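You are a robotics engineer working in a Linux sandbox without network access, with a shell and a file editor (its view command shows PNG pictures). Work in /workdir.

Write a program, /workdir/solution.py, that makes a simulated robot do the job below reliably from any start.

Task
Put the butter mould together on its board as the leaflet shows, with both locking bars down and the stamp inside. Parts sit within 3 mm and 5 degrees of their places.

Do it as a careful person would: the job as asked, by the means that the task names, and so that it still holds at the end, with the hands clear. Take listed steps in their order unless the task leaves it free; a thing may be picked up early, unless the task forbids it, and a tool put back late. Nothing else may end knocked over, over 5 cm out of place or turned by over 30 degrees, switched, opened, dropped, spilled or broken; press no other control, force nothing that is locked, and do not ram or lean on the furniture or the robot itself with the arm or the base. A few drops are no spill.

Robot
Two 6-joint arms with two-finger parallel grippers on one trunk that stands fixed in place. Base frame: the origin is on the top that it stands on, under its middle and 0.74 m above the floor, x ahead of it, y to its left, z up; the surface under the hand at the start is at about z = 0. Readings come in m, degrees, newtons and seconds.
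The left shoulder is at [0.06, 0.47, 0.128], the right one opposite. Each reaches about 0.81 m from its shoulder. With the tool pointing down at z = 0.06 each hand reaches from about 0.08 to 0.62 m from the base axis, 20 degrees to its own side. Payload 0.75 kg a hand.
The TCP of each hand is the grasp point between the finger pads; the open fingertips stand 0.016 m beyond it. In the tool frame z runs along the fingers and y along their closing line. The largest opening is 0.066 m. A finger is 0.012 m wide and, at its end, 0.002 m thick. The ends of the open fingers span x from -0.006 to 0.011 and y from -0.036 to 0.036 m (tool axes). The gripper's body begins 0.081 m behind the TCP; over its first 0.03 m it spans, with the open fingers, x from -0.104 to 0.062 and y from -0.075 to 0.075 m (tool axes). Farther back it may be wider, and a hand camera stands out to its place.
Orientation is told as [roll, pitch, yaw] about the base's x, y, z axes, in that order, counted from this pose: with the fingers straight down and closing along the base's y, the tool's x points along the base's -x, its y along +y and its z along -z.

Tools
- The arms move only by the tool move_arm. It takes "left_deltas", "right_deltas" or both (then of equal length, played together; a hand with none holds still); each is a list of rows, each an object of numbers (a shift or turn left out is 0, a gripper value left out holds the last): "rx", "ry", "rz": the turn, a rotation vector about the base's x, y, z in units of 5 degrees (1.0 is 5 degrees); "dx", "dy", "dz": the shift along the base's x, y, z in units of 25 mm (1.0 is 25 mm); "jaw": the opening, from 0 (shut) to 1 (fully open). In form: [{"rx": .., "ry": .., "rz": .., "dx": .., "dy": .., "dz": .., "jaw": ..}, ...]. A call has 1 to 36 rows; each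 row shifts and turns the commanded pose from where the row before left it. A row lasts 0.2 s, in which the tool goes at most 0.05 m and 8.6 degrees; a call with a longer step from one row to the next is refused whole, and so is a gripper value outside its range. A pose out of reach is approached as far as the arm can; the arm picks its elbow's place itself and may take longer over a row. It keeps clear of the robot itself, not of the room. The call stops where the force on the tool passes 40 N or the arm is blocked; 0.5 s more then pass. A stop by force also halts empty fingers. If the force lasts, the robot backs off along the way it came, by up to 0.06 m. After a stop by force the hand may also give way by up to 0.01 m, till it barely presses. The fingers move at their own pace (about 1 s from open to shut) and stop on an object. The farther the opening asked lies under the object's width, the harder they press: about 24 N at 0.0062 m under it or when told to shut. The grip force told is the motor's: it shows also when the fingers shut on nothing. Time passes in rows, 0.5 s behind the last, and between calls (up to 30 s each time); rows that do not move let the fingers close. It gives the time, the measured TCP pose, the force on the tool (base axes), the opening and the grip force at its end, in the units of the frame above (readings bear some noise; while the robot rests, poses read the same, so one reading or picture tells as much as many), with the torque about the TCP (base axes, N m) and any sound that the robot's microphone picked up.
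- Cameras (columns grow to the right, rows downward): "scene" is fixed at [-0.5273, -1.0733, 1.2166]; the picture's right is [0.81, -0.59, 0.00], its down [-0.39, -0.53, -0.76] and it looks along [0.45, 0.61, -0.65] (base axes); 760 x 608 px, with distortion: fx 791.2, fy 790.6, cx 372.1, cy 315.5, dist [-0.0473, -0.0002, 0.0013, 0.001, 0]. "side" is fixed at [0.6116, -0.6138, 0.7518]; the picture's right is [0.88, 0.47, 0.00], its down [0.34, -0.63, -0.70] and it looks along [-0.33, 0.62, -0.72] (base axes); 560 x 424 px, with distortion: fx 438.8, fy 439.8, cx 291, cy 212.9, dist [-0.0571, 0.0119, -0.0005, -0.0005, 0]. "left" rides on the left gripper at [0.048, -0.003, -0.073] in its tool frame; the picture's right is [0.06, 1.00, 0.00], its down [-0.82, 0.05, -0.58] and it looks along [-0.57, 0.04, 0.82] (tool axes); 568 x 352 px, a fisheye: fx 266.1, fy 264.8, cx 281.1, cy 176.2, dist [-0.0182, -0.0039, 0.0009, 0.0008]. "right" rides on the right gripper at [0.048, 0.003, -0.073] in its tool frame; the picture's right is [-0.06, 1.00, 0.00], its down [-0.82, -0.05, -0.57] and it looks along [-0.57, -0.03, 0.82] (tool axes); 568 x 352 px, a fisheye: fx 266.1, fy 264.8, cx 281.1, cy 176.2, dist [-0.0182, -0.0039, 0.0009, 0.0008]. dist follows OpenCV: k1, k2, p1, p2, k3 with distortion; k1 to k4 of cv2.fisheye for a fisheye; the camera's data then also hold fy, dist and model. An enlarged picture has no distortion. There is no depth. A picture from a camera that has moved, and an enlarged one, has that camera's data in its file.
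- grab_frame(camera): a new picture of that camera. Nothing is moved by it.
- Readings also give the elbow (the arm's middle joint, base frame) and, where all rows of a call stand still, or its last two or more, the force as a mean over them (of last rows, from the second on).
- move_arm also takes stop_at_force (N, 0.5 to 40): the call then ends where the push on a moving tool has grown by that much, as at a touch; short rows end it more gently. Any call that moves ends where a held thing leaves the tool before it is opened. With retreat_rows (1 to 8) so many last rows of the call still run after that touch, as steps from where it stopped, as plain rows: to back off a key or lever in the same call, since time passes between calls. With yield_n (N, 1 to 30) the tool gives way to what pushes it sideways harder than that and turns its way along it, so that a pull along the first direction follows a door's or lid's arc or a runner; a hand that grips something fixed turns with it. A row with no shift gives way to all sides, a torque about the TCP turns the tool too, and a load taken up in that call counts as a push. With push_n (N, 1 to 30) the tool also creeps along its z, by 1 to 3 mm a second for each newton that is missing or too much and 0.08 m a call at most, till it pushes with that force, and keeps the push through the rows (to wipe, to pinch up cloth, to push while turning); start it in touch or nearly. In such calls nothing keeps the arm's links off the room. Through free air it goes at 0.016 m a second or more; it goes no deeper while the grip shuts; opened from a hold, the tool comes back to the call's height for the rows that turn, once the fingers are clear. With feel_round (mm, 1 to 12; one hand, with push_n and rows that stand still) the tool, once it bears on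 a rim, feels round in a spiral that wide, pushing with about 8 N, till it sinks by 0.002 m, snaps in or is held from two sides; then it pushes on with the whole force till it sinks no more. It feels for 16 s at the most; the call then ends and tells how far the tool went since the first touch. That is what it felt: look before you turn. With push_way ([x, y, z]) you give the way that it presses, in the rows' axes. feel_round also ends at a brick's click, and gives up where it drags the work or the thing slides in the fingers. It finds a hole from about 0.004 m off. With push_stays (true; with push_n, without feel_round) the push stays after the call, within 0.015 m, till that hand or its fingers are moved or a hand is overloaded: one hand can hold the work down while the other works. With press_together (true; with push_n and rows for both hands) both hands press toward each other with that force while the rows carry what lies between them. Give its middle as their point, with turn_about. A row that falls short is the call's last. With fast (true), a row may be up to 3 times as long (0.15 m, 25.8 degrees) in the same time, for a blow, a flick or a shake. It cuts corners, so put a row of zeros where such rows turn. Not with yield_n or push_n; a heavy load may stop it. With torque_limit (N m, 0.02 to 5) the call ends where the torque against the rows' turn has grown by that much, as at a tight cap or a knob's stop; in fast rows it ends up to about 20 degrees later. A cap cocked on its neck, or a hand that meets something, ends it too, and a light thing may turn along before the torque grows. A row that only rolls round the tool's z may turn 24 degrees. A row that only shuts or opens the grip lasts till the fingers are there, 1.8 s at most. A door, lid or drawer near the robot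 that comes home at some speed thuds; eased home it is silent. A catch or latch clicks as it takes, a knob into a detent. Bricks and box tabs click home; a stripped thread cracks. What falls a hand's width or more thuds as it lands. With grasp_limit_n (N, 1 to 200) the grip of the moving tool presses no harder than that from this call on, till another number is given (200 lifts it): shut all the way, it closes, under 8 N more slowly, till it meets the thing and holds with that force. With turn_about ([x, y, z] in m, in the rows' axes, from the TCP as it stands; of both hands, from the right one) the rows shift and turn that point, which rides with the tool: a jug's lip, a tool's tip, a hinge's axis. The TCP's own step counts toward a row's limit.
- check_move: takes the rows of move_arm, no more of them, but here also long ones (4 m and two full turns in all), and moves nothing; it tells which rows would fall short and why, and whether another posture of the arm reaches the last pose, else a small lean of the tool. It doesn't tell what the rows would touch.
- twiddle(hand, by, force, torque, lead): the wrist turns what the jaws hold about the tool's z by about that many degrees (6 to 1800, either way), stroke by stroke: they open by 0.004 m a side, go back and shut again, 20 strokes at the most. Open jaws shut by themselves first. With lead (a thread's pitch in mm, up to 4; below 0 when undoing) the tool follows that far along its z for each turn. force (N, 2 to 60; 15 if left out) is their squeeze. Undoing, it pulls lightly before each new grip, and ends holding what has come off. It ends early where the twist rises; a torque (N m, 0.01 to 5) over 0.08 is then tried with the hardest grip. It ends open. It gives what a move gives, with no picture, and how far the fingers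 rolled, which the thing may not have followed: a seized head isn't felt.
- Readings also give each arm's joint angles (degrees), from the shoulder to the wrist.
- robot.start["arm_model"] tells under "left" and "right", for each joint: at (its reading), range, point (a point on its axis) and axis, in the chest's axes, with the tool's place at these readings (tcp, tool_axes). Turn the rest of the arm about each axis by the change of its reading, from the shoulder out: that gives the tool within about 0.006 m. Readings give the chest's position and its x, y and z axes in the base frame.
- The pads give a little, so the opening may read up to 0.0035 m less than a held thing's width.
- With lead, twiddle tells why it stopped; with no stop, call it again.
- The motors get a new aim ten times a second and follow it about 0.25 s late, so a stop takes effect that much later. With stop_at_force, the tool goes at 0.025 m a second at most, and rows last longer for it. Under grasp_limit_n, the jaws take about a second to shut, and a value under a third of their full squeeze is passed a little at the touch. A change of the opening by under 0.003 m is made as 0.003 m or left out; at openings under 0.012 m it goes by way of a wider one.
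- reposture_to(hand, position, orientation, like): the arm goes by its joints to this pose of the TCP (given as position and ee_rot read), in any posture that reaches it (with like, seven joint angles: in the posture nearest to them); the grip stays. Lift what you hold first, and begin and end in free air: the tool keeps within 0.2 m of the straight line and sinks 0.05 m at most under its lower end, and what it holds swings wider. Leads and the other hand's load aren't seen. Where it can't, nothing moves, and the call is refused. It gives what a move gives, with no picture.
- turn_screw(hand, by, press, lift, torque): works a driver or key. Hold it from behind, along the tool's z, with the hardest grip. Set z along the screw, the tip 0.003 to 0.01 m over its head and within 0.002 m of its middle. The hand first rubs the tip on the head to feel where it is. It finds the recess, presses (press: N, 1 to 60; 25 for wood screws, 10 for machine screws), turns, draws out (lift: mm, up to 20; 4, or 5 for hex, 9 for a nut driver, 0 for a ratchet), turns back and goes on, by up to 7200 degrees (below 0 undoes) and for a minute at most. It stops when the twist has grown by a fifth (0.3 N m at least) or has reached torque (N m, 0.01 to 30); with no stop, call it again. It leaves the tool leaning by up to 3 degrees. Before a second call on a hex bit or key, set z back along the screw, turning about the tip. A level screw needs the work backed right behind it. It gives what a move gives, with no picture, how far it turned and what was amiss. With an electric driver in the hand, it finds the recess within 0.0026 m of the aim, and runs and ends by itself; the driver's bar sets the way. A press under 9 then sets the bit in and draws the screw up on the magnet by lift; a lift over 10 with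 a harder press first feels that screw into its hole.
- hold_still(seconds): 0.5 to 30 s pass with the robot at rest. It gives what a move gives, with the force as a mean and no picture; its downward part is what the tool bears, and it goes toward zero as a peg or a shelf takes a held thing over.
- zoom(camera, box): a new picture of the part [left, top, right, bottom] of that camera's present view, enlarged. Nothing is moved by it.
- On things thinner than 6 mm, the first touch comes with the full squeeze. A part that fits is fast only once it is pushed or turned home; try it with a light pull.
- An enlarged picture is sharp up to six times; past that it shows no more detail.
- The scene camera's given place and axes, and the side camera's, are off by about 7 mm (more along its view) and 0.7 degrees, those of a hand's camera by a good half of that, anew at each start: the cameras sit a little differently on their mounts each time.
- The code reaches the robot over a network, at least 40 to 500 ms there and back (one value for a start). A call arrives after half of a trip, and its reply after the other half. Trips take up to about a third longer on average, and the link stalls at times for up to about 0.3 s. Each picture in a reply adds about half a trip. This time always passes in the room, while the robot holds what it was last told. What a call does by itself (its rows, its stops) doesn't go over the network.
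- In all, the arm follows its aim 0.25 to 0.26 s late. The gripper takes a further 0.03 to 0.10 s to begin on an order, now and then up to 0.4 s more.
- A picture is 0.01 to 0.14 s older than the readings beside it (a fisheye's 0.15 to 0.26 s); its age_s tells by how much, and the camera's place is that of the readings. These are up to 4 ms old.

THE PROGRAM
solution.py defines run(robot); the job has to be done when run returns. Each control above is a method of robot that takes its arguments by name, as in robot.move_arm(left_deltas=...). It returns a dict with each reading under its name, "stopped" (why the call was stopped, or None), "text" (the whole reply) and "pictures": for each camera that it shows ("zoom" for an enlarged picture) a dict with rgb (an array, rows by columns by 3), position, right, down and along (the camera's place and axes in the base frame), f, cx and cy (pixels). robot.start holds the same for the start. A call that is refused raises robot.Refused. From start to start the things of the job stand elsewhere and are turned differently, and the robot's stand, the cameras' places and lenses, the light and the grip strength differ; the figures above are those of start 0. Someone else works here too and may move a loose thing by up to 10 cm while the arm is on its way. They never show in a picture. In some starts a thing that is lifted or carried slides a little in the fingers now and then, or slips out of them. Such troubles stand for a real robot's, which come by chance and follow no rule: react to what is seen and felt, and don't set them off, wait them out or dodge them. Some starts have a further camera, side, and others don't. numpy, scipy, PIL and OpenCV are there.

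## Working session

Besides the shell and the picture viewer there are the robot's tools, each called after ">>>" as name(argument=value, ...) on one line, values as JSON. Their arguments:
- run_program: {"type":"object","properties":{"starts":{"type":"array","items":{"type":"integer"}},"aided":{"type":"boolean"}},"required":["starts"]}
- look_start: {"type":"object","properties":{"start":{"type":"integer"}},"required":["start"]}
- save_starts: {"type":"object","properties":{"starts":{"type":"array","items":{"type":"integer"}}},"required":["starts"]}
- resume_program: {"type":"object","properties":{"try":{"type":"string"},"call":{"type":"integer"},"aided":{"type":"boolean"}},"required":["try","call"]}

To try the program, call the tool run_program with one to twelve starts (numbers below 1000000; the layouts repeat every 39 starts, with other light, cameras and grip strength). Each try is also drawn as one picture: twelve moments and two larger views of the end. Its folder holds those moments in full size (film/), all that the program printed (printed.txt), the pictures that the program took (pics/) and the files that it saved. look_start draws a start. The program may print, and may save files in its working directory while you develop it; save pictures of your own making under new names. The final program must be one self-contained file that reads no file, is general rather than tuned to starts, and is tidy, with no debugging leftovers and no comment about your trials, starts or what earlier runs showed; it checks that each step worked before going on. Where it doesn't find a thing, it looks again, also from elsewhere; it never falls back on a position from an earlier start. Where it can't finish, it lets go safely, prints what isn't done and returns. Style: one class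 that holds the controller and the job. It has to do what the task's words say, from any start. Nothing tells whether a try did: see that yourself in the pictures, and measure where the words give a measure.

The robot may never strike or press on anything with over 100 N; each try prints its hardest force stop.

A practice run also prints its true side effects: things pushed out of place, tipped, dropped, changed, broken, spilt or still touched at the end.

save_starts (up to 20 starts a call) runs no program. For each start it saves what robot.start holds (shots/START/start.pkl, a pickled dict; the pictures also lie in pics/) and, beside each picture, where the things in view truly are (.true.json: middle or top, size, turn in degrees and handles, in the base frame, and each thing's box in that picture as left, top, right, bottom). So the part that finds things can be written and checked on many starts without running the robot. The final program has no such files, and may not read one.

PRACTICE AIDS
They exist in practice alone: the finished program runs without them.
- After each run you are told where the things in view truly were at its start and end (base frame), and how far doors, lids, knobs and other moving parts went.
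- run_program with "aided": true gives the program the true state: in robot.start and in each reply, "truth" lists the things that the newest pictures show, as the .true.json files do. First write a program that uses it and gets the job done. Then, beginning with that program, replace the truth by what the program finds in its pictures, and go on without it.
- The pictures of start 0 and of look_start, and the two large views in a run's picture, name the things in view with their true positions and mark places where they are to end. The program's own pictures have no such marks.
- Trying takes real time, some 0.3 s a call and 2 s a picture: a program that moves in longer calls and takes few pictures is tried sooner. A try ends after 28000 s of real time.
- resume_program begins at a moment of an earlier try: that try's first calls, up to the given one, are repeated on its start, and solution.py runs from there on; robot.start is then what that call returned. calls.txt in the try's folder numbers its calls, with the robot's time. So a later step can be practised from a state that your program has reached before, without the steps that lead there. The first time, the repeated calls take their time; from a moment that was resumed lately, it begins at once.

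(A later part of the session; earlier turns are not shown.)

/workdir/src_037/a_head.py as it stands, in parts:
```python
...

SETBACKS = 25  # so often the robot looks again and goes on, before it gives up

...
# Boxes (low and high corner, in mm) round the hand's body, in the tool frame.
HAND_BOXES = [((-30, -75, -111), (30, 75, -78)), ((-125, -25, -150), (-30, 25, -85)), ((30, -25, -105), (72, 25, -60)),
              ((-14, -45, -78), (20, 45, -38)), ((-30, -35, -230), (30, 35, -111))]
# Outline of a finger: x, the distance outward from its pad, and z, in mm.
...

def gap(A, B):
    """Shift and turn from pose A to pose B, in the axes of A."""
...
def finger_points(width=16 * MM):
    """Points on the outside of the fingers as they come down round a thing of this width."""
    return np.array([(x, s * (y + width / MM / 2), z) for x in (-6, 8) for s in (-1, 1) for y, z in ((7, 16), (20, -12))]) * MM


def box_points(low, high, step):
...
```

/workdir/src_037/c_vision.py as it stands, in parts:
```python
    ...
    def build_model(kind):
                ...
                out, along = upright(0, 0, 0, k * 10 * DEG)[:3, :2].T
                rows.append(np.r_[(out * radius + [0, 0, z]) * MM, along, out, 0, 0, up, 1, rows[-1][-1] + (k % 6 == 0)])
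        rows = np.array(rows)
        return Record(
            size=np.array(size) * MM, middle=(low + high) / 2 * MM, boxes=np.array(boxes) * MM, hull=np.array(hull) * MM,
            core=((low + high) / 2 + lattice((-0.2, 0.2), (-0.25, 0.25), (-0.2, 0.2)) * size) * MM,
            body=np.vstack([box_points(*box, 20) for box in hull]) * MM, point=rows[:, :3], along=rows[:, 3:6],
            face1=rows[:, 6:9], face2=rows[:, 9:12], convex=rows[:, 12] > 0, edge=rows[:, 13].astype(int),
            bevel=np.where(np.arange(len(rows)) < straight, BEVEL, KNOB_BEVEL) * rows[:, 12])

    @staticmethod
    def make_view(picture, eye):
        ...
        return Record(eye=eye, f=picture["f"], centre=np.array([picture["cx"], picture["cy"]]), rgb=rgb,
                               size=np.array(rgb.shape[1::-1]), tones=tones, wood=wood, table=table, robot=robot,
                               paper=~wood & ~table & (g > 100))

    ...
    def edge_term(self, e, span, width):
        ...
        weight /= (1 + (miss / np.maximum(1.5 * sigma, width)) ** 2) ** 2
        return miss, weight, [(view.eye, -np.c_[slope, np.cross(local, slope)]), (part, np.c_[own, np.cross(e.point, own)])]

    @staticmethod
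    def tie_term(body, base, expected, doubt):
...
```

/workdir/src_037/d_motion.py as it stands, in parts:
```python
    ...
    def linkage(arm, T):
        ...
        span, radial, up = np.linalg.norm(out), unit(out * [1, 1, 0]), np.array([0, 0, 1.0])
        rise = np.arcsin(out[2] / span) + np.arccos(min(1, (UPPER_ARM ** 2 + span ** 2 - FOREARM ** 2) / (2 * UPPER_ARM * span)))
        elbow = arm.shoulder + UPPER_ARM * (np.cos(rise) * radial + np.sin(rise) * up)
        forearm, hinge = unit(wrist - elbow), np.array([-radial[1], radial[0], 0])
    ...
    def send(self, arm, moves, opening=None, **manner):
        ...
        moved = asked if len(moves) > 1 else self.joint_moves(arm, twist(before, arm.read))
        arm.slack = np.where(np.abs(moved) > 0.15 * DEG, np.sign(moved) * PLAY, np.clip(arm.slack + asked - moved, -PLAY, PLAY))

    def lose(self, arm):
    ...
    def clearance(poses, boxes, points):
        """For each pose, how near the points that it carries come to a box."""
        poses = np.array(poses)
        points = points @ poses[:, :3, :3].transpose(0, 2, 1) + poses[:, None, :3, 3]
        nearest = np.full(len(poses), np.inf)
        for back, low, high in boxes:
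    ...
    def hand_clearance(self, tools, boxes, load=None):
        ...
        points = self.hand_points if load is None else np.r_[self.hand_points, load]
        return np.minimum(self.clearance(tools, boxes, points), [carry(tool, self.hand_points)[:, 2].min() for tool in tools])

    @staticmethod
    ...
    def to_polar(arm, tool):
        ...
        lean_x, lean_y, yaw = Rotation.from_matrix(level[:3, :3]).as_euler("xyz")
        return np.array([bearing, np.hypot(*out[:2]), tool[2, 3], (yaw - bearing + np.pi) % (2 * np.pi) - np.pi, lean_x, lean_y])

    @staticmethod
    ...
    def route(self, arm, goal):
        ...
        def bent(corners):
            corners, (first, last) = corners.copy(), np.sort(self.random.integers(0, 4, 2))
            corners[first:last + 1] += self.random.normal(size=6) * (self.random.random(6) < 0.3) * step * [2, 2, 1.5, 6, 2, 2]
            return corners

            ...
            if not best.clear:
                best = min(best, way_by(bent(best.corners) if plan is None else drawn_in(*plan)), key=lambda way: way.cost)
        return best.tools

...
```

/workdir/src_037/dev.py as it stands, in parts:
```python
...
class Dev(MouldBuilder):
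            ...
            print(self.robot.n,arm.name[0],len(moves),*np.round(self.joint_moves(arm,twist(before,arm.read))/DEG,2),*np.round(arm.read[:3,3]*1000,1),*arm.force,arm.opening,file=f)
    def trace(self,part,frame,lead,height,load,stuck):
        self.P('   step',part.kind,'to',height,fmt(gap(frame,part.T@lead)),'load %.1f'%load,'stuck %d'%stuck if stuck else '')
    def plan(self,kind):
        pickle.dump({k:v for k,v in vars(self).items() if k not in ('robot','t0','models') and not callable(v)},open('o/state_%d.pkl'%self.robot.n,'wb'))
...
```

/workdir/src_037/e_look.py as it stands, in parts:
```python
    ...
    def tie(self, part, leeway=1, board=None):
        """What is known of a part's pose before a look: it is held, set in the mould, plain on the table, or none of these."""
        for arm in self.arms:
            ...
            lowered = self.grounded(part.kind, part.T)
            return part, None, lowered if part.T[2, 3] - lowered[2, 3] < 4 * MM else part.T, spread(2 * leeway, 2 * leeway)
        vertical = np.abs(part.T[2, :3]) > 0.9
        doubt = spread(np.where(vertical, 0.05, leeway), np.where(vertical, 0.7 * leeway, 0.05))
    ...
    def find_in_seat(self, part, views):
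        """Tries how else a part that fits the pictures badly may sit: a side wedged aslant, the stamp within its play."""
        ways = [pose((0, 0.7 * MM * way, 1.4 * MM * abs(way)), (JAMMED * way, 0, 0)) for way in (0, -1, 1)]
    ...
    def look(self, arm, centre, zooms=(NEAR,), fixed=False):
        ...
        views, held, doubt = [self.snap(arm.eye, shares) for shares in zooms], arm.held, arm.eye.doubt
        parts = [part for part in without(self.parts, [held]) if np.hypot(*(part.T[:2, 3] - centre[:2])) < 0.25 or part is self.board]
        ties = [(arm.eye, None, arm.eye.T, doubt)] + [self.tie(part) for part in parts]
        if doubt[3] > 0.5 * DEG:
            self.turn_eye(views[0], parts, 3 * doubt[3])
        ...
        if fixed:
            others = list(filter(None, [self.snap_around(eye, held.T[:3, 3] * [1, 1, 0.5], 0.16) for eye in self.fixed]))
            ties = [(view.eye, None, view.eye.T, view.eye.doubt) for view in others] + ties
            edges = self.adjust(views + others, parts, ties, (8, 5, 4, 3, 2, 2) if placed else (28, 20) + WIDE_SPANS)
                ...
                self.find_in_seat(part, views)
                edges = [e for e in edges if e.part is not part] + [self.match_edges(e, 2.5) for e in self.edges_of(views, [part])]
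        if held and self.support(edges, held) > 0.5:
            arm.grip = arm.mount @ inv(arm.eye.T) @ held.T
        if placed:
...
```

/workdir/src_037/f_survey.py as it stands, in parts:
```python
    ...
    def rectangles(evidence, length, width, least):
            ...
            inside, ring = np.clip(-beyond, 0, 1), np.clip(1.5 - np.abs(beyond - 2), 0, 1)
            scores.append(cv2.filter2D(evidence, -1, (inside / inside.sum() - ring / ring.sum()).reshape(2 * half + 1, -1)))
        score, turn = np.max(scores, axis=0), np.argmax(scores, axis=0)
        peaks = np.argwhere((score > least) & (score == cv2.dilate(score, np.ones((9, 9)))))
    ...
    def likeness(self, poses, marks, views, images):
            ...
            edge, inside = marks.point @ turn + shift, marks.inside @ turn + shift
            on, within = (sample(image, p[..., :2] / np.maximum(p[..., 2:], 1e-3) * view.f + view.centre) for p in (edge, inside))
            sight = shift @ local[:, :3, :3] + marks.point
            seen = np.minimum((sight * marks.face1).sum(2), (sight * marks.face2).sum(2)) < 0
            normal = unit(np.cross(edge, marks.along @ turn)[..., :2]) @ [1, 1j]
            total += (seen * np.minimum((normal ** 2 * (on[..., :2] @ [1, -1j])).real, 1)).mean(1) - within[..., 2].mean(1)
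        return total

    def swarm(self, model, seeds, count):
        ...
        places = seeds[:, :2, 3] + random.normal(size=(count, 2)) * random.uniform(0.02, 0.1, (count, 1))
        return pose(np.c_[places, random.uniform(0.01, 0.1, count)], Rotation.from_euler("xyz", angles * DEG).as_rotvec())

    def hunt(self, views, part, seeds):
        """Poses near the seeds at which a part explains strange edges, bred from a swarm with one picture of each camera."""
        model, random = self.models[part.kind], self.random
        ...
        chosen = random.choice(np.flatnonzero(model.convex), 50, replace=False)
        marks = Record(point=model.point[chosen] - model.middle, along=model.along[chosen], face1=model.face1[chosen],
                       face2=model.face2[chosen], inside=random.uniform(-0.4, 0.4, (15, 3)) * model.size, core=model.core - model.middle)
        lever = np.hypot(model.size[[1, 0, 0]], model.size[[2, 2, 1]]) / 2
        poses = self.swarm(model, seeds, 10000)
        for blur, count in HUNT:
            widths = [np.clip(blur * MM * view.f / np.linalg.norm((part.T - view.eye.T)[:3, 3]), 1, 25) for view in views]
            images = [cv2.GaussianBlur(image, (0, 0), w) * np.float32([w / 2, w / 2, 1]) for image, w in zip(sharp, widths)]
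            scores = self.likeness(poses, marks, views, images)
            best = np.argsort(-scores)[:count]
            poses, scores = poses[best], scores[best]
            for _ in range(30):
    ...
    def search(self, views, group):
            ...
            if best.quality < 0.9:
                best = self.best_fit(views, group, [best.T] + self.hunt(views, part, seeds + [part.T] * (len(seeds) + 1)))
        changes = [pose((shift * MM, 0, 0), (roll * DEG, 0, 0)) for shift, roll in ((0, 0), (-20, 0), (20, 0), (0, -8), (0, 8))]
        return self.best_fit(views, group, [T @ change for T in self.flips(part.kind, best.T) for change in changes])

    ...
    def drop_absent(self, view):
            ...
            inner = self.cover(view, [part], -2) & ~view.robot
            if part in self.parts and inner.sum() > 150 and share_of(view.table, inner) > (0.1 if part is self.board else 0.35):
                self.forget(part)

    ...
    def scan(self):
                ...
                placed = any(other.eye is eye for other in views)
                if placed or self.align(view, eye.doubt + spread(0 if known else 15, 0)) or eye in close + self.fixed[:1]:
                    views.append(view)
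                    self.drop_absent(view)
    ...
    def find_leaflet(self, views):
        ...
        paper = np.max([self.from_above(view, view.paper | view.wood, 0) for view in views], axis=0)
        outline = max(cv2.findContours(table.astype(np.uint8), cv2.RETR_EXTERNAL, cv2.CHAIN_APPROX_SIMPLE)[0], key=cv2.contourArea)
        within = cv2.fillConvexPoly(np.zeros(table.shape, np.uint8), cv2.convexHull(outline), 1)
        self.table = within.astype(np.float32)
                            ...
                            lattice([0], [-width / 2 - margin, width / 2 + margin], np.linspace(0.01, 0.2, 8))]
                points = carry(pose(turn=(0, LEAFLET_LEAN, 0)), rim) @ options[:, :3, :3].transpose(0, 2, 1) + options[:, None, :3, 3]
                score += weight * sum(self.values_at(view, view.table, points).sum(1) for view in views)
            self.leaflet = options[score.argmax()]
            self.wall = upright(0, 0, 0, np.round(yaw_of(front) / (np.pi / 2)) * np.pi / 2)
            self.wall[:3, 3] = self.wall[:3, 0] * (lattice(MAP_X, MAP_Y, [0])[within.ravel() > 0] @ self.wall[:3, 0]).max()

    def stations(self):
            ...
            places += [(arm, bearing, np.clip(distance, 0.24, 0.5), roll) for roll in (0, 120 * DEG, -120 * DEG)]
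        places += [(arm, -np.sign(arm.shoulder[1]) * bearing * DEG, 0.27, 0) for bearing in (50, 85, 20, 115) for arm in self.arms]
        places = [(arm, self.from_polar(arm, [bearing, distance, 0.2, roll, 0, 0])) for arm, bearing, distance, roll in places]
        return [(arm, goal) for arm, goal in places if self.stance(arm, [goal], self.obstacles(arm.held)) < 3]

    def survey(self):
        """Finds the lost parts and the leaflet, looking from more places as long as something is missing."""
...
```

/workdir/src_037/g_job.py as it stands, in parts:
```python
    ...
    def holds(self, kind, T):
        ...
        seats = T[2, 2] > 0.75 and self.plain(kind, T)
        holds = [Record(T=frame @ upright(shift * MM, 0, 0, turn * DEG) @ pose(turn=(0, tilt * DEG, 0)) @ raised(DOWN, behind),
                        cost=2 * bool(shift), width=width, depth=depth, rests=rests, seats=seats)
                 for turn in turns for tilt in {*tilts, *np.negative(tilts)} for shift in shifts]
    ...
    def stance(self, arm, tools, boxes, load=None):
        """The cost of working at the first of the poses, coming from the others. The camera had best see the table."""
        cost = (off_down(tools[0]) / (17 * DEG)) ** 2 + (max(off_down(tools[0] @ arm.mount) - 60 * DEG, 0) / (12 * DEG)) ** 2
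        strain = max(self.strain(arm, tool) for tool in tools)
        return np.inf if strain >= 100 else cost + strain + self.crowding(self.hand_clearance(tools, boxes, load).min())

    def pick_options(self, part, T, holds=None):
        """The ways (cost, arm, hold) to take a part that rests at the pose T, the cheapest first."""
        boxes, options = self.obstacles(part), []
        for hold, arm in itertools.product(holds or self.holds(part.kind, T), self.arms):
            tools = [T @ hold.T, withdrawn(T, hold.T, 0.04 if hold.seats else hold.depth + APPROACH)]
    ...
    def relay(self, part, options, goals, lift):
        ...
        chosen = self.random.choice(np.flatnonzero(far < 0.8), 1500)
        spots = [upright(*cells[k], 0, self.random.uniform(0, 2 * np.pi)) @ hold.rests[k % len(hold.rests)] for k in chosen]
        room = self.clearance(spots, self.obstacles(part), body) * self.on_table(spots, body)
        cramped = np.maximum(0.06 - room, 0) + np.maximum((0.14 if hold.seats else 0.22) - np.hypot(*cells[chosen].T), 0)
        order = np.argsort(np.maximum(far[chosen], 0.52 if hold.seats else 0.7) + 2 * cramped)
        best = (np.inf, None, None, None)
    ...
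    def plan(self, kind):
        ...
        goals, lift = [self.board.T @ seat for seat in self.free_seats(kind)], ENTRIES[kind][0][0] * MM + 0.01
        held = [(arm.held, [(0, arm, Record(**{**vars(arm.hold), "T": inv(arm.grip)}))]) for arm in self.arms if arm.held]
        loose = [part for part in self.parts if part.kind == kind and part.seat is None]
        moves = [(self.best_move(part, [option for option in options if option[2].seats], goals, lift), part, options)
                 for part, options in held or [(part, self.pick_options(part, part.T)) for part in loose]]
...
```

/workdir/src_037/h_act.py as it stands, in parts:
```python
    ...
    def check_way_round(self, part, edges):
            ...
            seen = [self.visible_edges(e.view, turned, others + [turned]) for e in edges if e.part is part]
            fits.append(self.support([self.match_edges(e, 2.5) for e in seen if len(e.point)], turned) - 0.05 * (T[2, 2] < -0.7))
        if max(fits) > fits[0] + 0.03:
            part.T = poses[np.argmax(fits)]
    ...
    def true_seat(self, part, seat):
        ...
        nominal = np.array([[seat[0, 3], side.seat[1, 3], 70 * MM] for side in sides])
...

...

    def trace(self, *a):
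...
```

```bash
cd /workdir; cat > tidy1.py <<'EOF'
from ed import *
A,B,C,D,E,F,G,H='a_head.py b_init.py c_vision.py d_motion.py e_look.py f_survey.py g_job.py h_act.py'.split()
sub(A,"""    return np.array([(x, s * (y + width / MM / 2), z) for x in (-6, 8) for s in (-1, 1) for y, z in ((7, 16), (20, -12))]) * MM
""","""    return np.array([(x, s * (y + width / MM / 2), z)
                     for x in (-6, 8) for s in (-1, 1) for y, z in ((7, 16), (20, -12))]) * MM
""")
sub(A,"""HAND_BOXES = [((-30, -75, -111), (30, 75, -78)), ((-125, -25, -150), (-30, 25, -85)), ((30, -25, -105), (72, 25, -60)),
              ((-14, -45, -78), (20, 45, -38)), ((-30, -35, -230), (30, 35, -111))]""",
"""HAND_BOXES = [((-30, -75, -111), (30, 75, -78)), ((-125, -25, -150), (-30, 25, -85)),
              ((30, -25, -105), (72, 25, -60)), ((-14, -45, -78), (20, 45, -38)), ((-30, -35, -230), (30, 35, -111))]""")
sub(C,"""                rows.append(np.r_[(out * radius + [0, 0, z]) * MM, along, out, 0, 0, up, 1, rows[-1][-1] + (k % 6 == 0)])
""","""                edge = rows[-1][-1] + (k % 6 == 0)
                rows.append(np.r_[(out * radius + [0, 0, z]) * MM, along, out, 0, 0, up, 1, edge])
""")
sub(C,"""            size=np.array(size) * MM, middle=(low + high) / 2 * MM, boxes=np.array(boxes) * MM, hull=np.array(hull) * MM,
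            core=((low + high) / 2 + lattice((-0.2, 0.2), (-0.25, 0.25), (-0.2, 0.2)) * size) * MM,
            body=np.vstack([box_points(*box, 20) for box in hull]) * MM, point=rows[:, :3], along=rows[:, 3:6],
            face1=rows[:, 6:9], face2=rows[:, 9:12], convex=rows[:, 12] > 0, edge=rows[:, 13].astype(int),
""","""            size=np.array(size) * MM, middle=(low + high) / 2 * MM,
            boxes=np.array(boxes) * MM, hull=np.array(hull) * MM,
            core=((low + high) / 2 + lattice((-0.2, 0.2), (-0.25, 0.25), (-0.2, 0.2)) * size) * MM,
            body=np.vstack([box_points(*box, 20) for box in hull]) * MM,
            point=rows[:, :3], along=rows[:, 3:6], face1=rows[:, 6:9], face2=rows[:, 9:12],
            convex=rows[:, 12] > 0, edge=rows[:, 13].astype(int),
""")
sub(C,"""                               size=np.array(rgb.shape[1::-1]), tones=tones, wood=wood, table=table, robot=robot,
                               paper=~wood & ~table & (g > 100))""","""                      size=np.array(rgb.shape[1::-1]), tones=tones, wood=wood, table=table, robot=robot,
                      paper=~wood & ~table & (g > 100))""")
sub(C,"""        return miss, weight, [(view.eye, -np.c_[slope, np.cross(local, slope)]), (part, np.c_[own, np.cross(e.point, own)])]
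""","""        return miss, weight, [(view.eye, -np.c_[slope, np.cross(local, slope)]),
                              (part, np.c_[own, np.cross(e.point, own)])]
""")
sub(D,"""        rise = np.arcsin(out[2] / span) + np.arccos(min(1, (UPPER_ARM ** 2 + span ** 2 - FOREARM ** 2) / (2 * UPPER_ARM * span)))
""","""        cosine = (UPPER_ARM ** 2 + span ** 2 - FOREARM ** 2) / (2 * UPPER_ARM * span)
        rise = np.arcsin(out[2] / span) + np.arccos(min(1, cosine))
""")
sub(D,"""        arm.slack = np.where(np.abs(moved) > 0.15 * DEG, np.sign(moved) * PLAY, np.clip(arm.slack + asked - moved, -PLAY, PLAY))
""","""        unspent = np.clip(arm.slack + asked - moved, -PLAY, PLAY)
        arm.slack = np.where(np.abs(moved) > 0.15 * DEG, np.sign(moved) * PLAY, unspent)
""")
sub(D,"""        return np.minimum(self.clearance(tools, boxes, points), [carry(tool, self.hand_points)[:, 2].min() for tool in tools])
""","""        heights = [carry(tool, self.hand_points)[:, 2].min() for tool in tools]
        return np.minimum(self.clearance(tools, boxes, points), heights)
""")
sub(D,"""        return np.array([bearing, np.hypot(*out[:2]), tool[2, 3], (yaw - bearing + np.pi) % (2 * np.pi) - np.pi, lean_x, lean_y])
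""","""        roll = (yaw - bearing + np.pi) % (2 * np.pi) - np.pi
        return np.array([bearing, np.hypot(*out[:2]), tool[2, 3], roll, lean_x, lean_y])
""")
sub(D,"""            corners[first:last + 1] += self.random.normal(size=6) * (self.random.random(6) < 0.3) * step * [2, 2, 1.5, 6, 2, 2]
""","""            bend = self.random.normal(size=6) * (self.random.random(6) < 0.3)
            corners[first:last + 1] += bend * step * [2, 2, 1.5, 6, 2, 2]
""")
sub(D,"""                best = min(best, way_by(bent(best.corners) if plan is None else drawn_in(*plan)), key=lambda way: way.cost)
""","""                other = way_by(bent(best.corners) if plan is None else drawn_in(*plan))
                best = min(best, other, key=lambda way: way.cost)
""")
sub(E,'''"""What is known of a part's pose before a look: it is held, set in the mould, plain on the table, or none of these."""''',
'''"""What is known of a part's pose before a look: held, set in the mould, leaning, or plain on the table."""''')
sub(E,"""            return part, None, lowered if part.T[2, 3] - lowered[2, 3] < 4 * MM else part.T, spread(2 * leeway, 2 * leeway)
""","""            expected = lowered if part.T[2, 3] - lowered[2, 3] < 4 * MM else part.T
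            return part, None, expected, spread(2 * leeway, 2 * leeway)
""")
sub(E,'''"""Tries how else a part that fits the pictures badly may sit: a side wedged aslant, the stamp within its play."""''',
'''"""Tries how else a part that fits the pictures badly may sit: a side wedged aslant, the stamp shifted."""''')
sub(E,"""        parts = [part for part in without(self.parts, [held]) if np.hypot(*(part.T[:2, 3] - centre[:2])) < 0.25 or part is self.board]
""","""        parts = [part for part in without(self.parts, [held])
                 if np.hypot(*(part.T[:2, 3] - centre[:2])) < 0.25 or part is self.board]
""")
sub(E,"""            others = list(filter(None, [self.snap_around(eye, held.T[:3, 3] * [1, 1, 0.5], 0.16) for eye in self.fixed]))
""","""            middle = held.T[:3, 3] * [1, 1, 0.5]
            others = list(filter(None, [self.snap_around(eye, middle, 0.16) for eye in self.fixed]))
""")
sub(E,"""                edges = [e for e in edges if e.part is not part] + [self.match_edges(e, 2.5) for e in self.edges_of(views, [part])]
""","""                edges = [e for e in edges if e.part is not part]
                edges += [self.match_edges(e, 2.5) for e in self.edges_of(views, [part])]
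""")
sub(F,"""            scores.append(cv2.filter2D(evidence, -1, (inside / inside.sum() - ring / ring.sum()).reshape(2 * half + 1, -1)))
""","""            kernel = inside / inside.sum() - ring / ring.sum()
            scores.append(cv2.filter2D(evidence, -1, kernel.reshape(2 * half + 1, -1)))
""")
sub(F,"""            on, within = (sample(image, p[..., :2] / np.maximum(p[..., 2:], 1e-3) * view.f + view.centre) for p in (edge, inside))
""","""            on, within = (sample(image, p[..., :2] / np.maximum(p[..., 2:], 1e-3) * view.f + view.centre)
                          for p in (edge, inside))
""")
sub(F,"""            total += (seen * np.minimum((normal ** 2 * (on[..., :2] @ [1, -1j])).real, 1)).mean(1) - within[..., 2].mean(1)
""","""            agreement = np.minimum((normal ** 2 * (on[..., :2] @ [1, -1j])).real, 1)
            total += (seen * agreement).mean(1) - within[..., 2].mean(1)
""")
sub(F,"""        return pose(np.c_[places, random.uniform(0.01, 0.1, count)], Rotation.from_euler("xyz", angles * DEG).as_rotvec())
""","""        turns = Rotation.from_euler("xyz", angles * DEG).as_rotvec()
        return pose(np.c_[places, random.uniform(0.01, 0.1, count)], turns)
""")
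sub(F,'''"""Poses near the seeds at which a part explains strange edges, bred from a swarm with one picture of each camera."""''',
'''"""Poses near the seeds at which a part explains strange edges, bred with one picture of each camera."""''')
sub(F,"""        marks = Record(point=model.point[chosen] - model.middle, along=model.along[chosen], face1=model.face1[chosen],
                       face2=model.face2[chosen], inside=random.uniform(-0.4, 0.4, (15, 3)) * model.size, core=model.core - model.middle)
""","""        marks = Record(point=model.point[chosen] - model.middle, along=model.along[chosen],
                       face1=model.face1[chosen], face2=model.face2[chosen],
                       inside=random.uniform(-0.4, 0.4, (15, 3)) * model.size, core=model.core - model.middle)
""")
sub(F,"""            widths = [np.clip(blur * MM * view.f / np.linalg.norm((part.T - view.eye.T)[:3, 3]), 1, 25) for view in views]
            images = [cv2.GaussianBlur(image, (0, 0), w) * np.float32([w / 2, w / 2, 1]) for image, w in zip(sharp, widths)]
""","""            widths = [np.clip(blur * MM * view.f / np.linalg.norm((part.T - view.eye.T)[:3, 3]), 1, 25)
                      for view in views]
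            images = [cv2.GaussianBlur(image, (0, 0), w) * np.float32([w / 2, w / 2, 1])
                      for image, w in zip(sharp, widths)]
""")
sub(F,"""                best = self.best_fit(views, group, [best.T] + self.hunt(views, part, seeds + [part.T] * (len(seeds) + 1)))
        changes = [pose((shift * MM, 0, 0), (roll * DEG, 0, 0)) for shift, roll in ((0, 0), (-20, 0), (20, 0), (0, -8), (0, 8))]
""","""                found = self.hunt(views, part, seeds + [part.T] * (len(seeds) + 1))
                best = self.best_fit(views, group, [best.T] + found)
        changes = [pose((shift * MM, 0, 0), (roll * DEG, 0, 0))
                   for shift, roll in ((0, 0), (-20, 0), (20, 0), (0, -8), (0, 8))]
""")
sub(F,"""            if part in self.parts and inner.sum() > 150 and share_of(view.table, inner) > (0.1 if part is self.board else 0.35):
""","""            limit = 0.1 if part is self.board else 0.35
            if part in self.parts and inner.sum() > 150 and share_of(view.table, inner) > limit:
""")
sub(F,"""                if placed or self.align(view, eye.doubt + spread(0 if known else 15, 0)) or eye in close + self.fixed[:1]:
""","""                placed = placed or self.align(view, eye.doubt + spread(0 if known else 15, 0))
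                if placed or eye in close + self.fixed[:1]:
""")
sub(F,"""        outline = max(cv2.findContours(table.astype(np.uint8), cv2.RETR_EXTERNAL, cv2.CHAIN_APPROX_SIMPLE)[0], key=cv2.contourArea)
""","""        outlines = cv2.findContours(table.astype(np.uint8), cv2.RETR_EXTERNAL, cv2.CHAIN_APPROX_SIMPLE)[0]
        outline = max(outlines, key=cv2.contourArea)
""")
sub(F,"""                points = carry(pose(turn=(0, LEAFLET_LEAN, 0)), rim) @ options[:, :3, :3].transpose(0, 2, 1) + options[:, None, :3, 3]
""","""                points = carry_each(options, carry(pose(turn=(0, LEAFLET_LEAN, 0)), rim))
""")
sub(A,"""def gap(A, B):""","""def carry_each(poses, points):
    poses = np.array(poses)
    return points @ poses[:, :3, :3].transpose(0, 2, 1) + poses[:, None, :3, 3]


def gap(A, B):""")
sub(D,"""        poses = np.array(poses)
        points = points @ poses[:, :3, :3].transpose(0, 2, 1) + poses[:, None, :3, 3]
""","""        points = carry_each(poses, points)
""")
sub(F,"""            self.wall[:3, 3] = self.wall[:3, 0] * (lattice(MAP_X, MAP_Y, [0])[within.ravel() > 0] @ self.wall[:3, 0]).max()
""","""            cells = lattice(MAP_X, MAP_Y, [0])[within.ravel() > 0]
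            self.wall[:3, 3] = self.wall[:3, 0] * (cells @ self.wall[:3, 0]).max()
""")
sub(F,"""        places += [(arm, -np.sign(arm.shoulder[1]) * bearing * DEG, 0.27, 0) for bearing in (50, 85, 20, 115) for arm in self.arms]
        places = [(arm, self.from_polar(arm, [bearing, distance, 0.2, roll, 0, 0])) for arm, bearing, distance, roll in places]
""","""        places += [(arm, -np.sign(arm.shoulder[1]) * bearing * DEG, 0.27, 0)
                   for bearing in (50, 85, 20, 115) for arm in self.arms]
        places = [(arm, self.from_polar(arm, [bearing, distance, 0.2, roll, 0, 0]))
                  for arm, bearing, distance, roll in places]
""")
sub(G,"""        holds = [Record(T=frame @ upright(shift * MM, 0, 0, turn * DEG) @ pose(turn=(0, tilt * DEG, 0)) @ raised(DOWN, behind),
""","""        tool = raised(DOWN, behind)
        holds = [Record(T=frame @ upright(shift * MM, 0, 0, turn * DEG) @ pose(turn=(0, tilt * DEG, 0)) @ tool,
""")
sub(G,"""        cost = (off_down(tools[0]) / (17 * DEG)) ** 2 + (max(off_down(tools[0] @ arm.mount) - 60 * DEG, 0) / (12 * DEG)) ** 2
        strain = max(self.strain(arm, tool) for tool in tools)
        return np.inf if strain >= 100 else cost + strain + self.crowding(self.hand_clearance(tools, boxes, load).min())
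""","""        strain = max(self.strain(arm, tool) for tool in tools)
        if strain >= 100:
            return np.inf
        lean, gaze = off_down(tools[0]), max(off_down(tools[0] @ arm.mount) - 60 * DEG, 0)
        cost = (lean / (17 * DEG)) ** 2 + (gaze / (12 * DEG)) ** 2
        return cost + strain + self.crowding(self.hand_clearance(tools, boxes, load).min())
""")
sub(G,"""        spots = [upright(*cells[k], 0, self.random.uniform(0, 2 * np.pi)) @ hold.rests[k % len(hold.rests)] for k in chosen]
""","""        spots = [upright(*cells[k], 0, self.random.uniform(0, 2 * np.pi)) @ hold.rests[k % len(hold.rests)]
                 for k in chosen]
""")
sub(G,"""        cramped = np.maximum(0.06 - room, 0) + np.maximum((0.14 if hold.seats else 0.22) - np.hypot(*cells[chosen].T), 0)
""","""        off_mast = np.hypot(*cells[chosen].T)
        cramped = np.maximum(0.06 - room, 0) + np.maximum((0.14 if hold.seats else 0.22) - off_mast, 0)
""")
sub(G,"""        held = [(arm.held, [(0, arm, Record(**{**vars(arm.hold), "T": inv(arm.grip)}))]) for arm in self.arms if arm.held]
""","""        held = [(arm.held, [(0, arm, Record(**{**vars(arm.hold), "T": inv(arm.grip)}))])
                for arm in self.arms if arm.held]
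""")
sub(H,"""            fits.append(self.support([self.match_edges(e, 2.5) for e in seen if len(e.point)], turned) - 0.05 * (T[2, 2] < -0.7))
""","""            support = self.support([self.match_edges(e, 2.5) for e in seen if len(e.point)], turned)
            fits.append(support - 0.05 * (T[2, 2] < -0.7))
""")
sub(H,"""        actual = np.array([carry(inv(self.board.T) @ side.T @ inv(side.seat), point) for side, point in zip(sides, nominal)])
""","""        actual = np.array([carry(inv(self.board.T) @ side.T @ inv(side.seat), point)
                           for side, point in zip(sides, nominal)])
""")
sub(H,"""        return self.board.T @ pose(seat[:3, 3] + shift * [1, 1, 0], (0, 0, -line[0] / line[1])) @ pose(-seat[:3, 3]) @ seat
""","""        moved = pose(seat[:3, 3] + shift * [1, 1, 0], (0, 0, -line[0] / line[1]))
        return self.board.T @ moved @ pose(-seat[:3, 3]) @ seat
""")
sub(H,"""                    sink = np.clip(miss[2] - 4 * MM, 2 * MM, 6 * MM) if height == 0 or miss[2] > 2 * MM else max(miss[2], 0)
""","""                    arriving = height > 0 and miss[2] <= 2 * MM
                    sink = max(miss[2], 0) if arriving else np.clip(miss[2] - 4 * MM, 2 * MM, 6 * MM)
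""")
sub(H,"""                if (carry(inv(self.board.T @ seat) @ part.T, body) - body)[:, 2].max() < (7 if part.kind == "stamp" else 3) * MM:
""","""                proud = (carry(inv(self.board.T @ seat) @ part.T, body) - body)[:, 2].max()
                if proud < (7 if part.kind == "stamp" else 3) * MM:
""")
sub(H,'''"""Presses the shut fingertips on a part and draws it to the goal. It may turn on the way, so it is found anew."""''',
'''"""Presses the shut fingertips on a part and draws it to the goal. As it may turn, it is then found anew."""''')
sub(H,"""                self.trace(part, frame, lead, height, load, stuck)
""","")
sub(H,"""    def trace(self, *a):
        pass

""","")
sub(A,"SETBACKS = 25 ","SETBACKS = 30 ")
EOF
python3 tidy1.py && awk 'length>120 {print FILENAME":"FNR": "length}' src/[a-h]_*.py; cat rp2.py
```

```text
"""Offline replay of a recorded run: d=load(run,N) gives the controller as it was at PLAN after call N."""
from lib import *
import glob,lib
class Stop(BaseException): pass
class Replay:
    class Refused(Exception): pass
    def __init__(s,run,n,until):
        s.rec={}; f=open(run+'/o/rec.pkl','rb'); s.n=n; s.until=until; s.start={}
        try:
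            while 1: r=pickle.load(f); s.rec[r[0]]=r
        except EOFError: pass
        zs=[k for k in s.rec if s.rec[k][1]=='zoom']; files=sorted(glob.glob(run+'/pics/*zoom.png'),key=lambda p:int(os.path.basename(p).split('_')[0]))
        s.png=dict(zip(zs[::-1],files[::-1]))
    def __getattr__(s,k):
        def f(**a):
            s.n+=1
            if s.n>s.until: raise Stop('until')
            n,kk,aa,r=s.rec[s.n]
            if kk!=k: raise Stop('diverged at %d: %s vs %s'%(n,k,kk))
            if k=='zoom': r['pictures']['zoom']['rgb']=cv2.imread(s.png[n])[:,:,::-1].copy()
            return r
        return f
def load(run,n,until=10**9,state=None):
    run=sorted(glob.glob('/workdir/runs/%s*'%run))[0]; tmp='/tmp/rp%d_start%s'%(os.getpid(),run.split('start')[-1]); os.makedirs(tmp+'/o',exist_ok=True); os.chdir(tmp); open('out.txt','w')
    r=Replay(run,n,until)
    if n==0:
        r.start=pickle.load(open(run+'/o/start.pkl','rb')); return Dev(r)
    d=Dev.__new__(Dev); vars(d).update(pickle.load(open(state or run+'/o/state_%d.pkl'%n,'rb')))
    d.robot=Spy(r); d.robot.n=n; d.t0=time.time(); d.models={k:d.build_model(k) for k in SHAPES}
    return d
def go(d):
    try: d.move_part(d.left_to_do()[0])
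    except Stop as e: print('stop',e)
    except LookupError as e: print('LookupError',e)
    print(open('out.txt').read())
```

```bash
cd /workdir; python3 - <<'EOF'
from ed import *
sub('dev.py',"""    def trace(self,part,frame,lead,height,load,stuck):
        self.P('   step',part.kind,'to',height,fmt(gap(frame,part.T@lead)),'load %.1f'%load,'stuck %d'%stuck if stuck else '')
""","""    def steer(self,arm,goal,sink,*a):
        self.P('   step',arm.held.kind,'z %.1f'%(arm.held.T[2,3]/MM),fmt(gap(goal,arm.held.T)),'f %.1f'%arm.force[2],'sink %.1f'%(sink/MM),'stuck' if len(a)>1 else '')
        super().steer(arm,goal,sink,*a)
""")
EOF
python3 build.py lib "SETBACKS=14"; cat > eq.py <<'EOF'
import sys
from rp2 import *
import rp2
def flat(x):
    if isinstance(x,dict): return [v for k in sorted(x) for v in flat(x[k])]
    if isinstance(x,(list,tuple)): return [v for y in x for v in flat(y)]
    return [x] if isinstance(x,(int,float)) else []
worst=[0,0]
old=Replay.__getattr__
def ga(s,k):
    f=old(s,k)
    def g(**a):
        if s.n+1 not in s.rec: raise Stop('end of record')
        r=f(**a); A,B=flat(a),flat(s.rec[s.n][2])
        d=np.abs(np.subtract(A,B)).max() if len(A)==len(B) else 99
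        if d>worst[0]: worst[:]=d,s.n
        if d>0.05: raise Stop('args differ at %d by %g'%(s.n,d))
        return r
    return g
Replay.__getattr__=ga
d=load(sys.argv[1],0)
try: d.job()
except Stop as e: print('stop',e)
print(sys.argv[1],'calls',d.robot.n,'of',len(d.robot.r.rec),'worst',worst)
EOF
./st.sh 036 | cut -c1-160 | head -40; (OMP_NUM_THREADS=1 timeout 500 python3 eq.py 036_start324 & OMP_NUM_THREADS=1 timeout 500 python3 eq.py 036_start332; wait)
```

```text
== runs/036_start324 7 ok, 0 retries, 0 relays;  367  887 END sim 558.000 robot wall 717.547
== runs/036_start325 7 ok, 0 retries, 0 relays;  379  995 END sim 545.700 robot wall 742.395
== runs/036_start326 7 ok, 0 retries, 0 relays;  371  749 END sim 431.800 robot wall 590.033
== runs/036_start327 7 ok, 0 retries, 10 relays;  829 1813 END sim 1128.200 robot wall 1331.243
 214  601 LEAN 11.500 [  0.29   1.12   1.08 | 10.04   0.09  -0.22]
 219  611 STRAIGHTEN
 236  643 LEAN 0.000 [  0.38   0.18  -0.02 | -0.03  -0.02   0.11]
 244  654 SAY Looking again: the bar is not where it was.
 274  717 SAY Looking again: the bar slipped out of the fingers.
 299  776 SAY Looking again: the bar slipped out of the fingers.
 362  947 SAY Looking again: the left arm finds no way.
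 392 1019 SAY Looking again: the bar slipped out of the fingers.
== runs/036_start328 7 ok, 0 retries, 3 relays;  524 1072 END sim 636.200 robot wall 883.878
 401  829 SAY Looking again: the bar slipped out of the fingers.
== runs/036_start329 7 ok, 0 retries, 0 relays;  394  987 END sim 478.400 robot wall 665.843
== runs/036_start330 7 ok, 0 retries, 0 relays;  386  908 END sim 564.500 robot wall 724.424
== runs/036_start331 7 ok, 0 retries, 0 relays;  388  922 END sim 495.100 robot wall 694.988
== runs/036_start332 7 ok, 0 retries, 1 relays;  402  878 END sim 521.100 robot wall 688.506
== runs/036_start333 7 ok, 0 retries, 0 relays;  436 1063 END sim 638.300 robot wall 857.202
  25  171 SAY Looking again: the side slipped out of the fingers.
 265  690 SAY Looking again: the bar slipped out of the fingers.
== runs/036_start334 7 ok, 0 retries, 3 relays;  524 1138 END sim 648.000 robot wall 887.186
 267  626 SAY Looking again: the bar slipped out of the fingers.
== runs/036_start335 7 ok, 0 retries, 1 relays;  424  896 END sim 513.700 robot wall 719.929
The mould is put together.
036_start324 calls 367 of 367 worst [0, 0]
The mould is put together.
036_start332 calls 402 of 402 worst [0, 0]
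```

```bash
cd /workdir; python3 build.py "SETBACKS=14"; tail -3 solution.py
```

```text
    d.P('END sim',d.robot.last['t'],'robot wall',d.robot.wall)
CHEAT=False
SETBACKS=14
```

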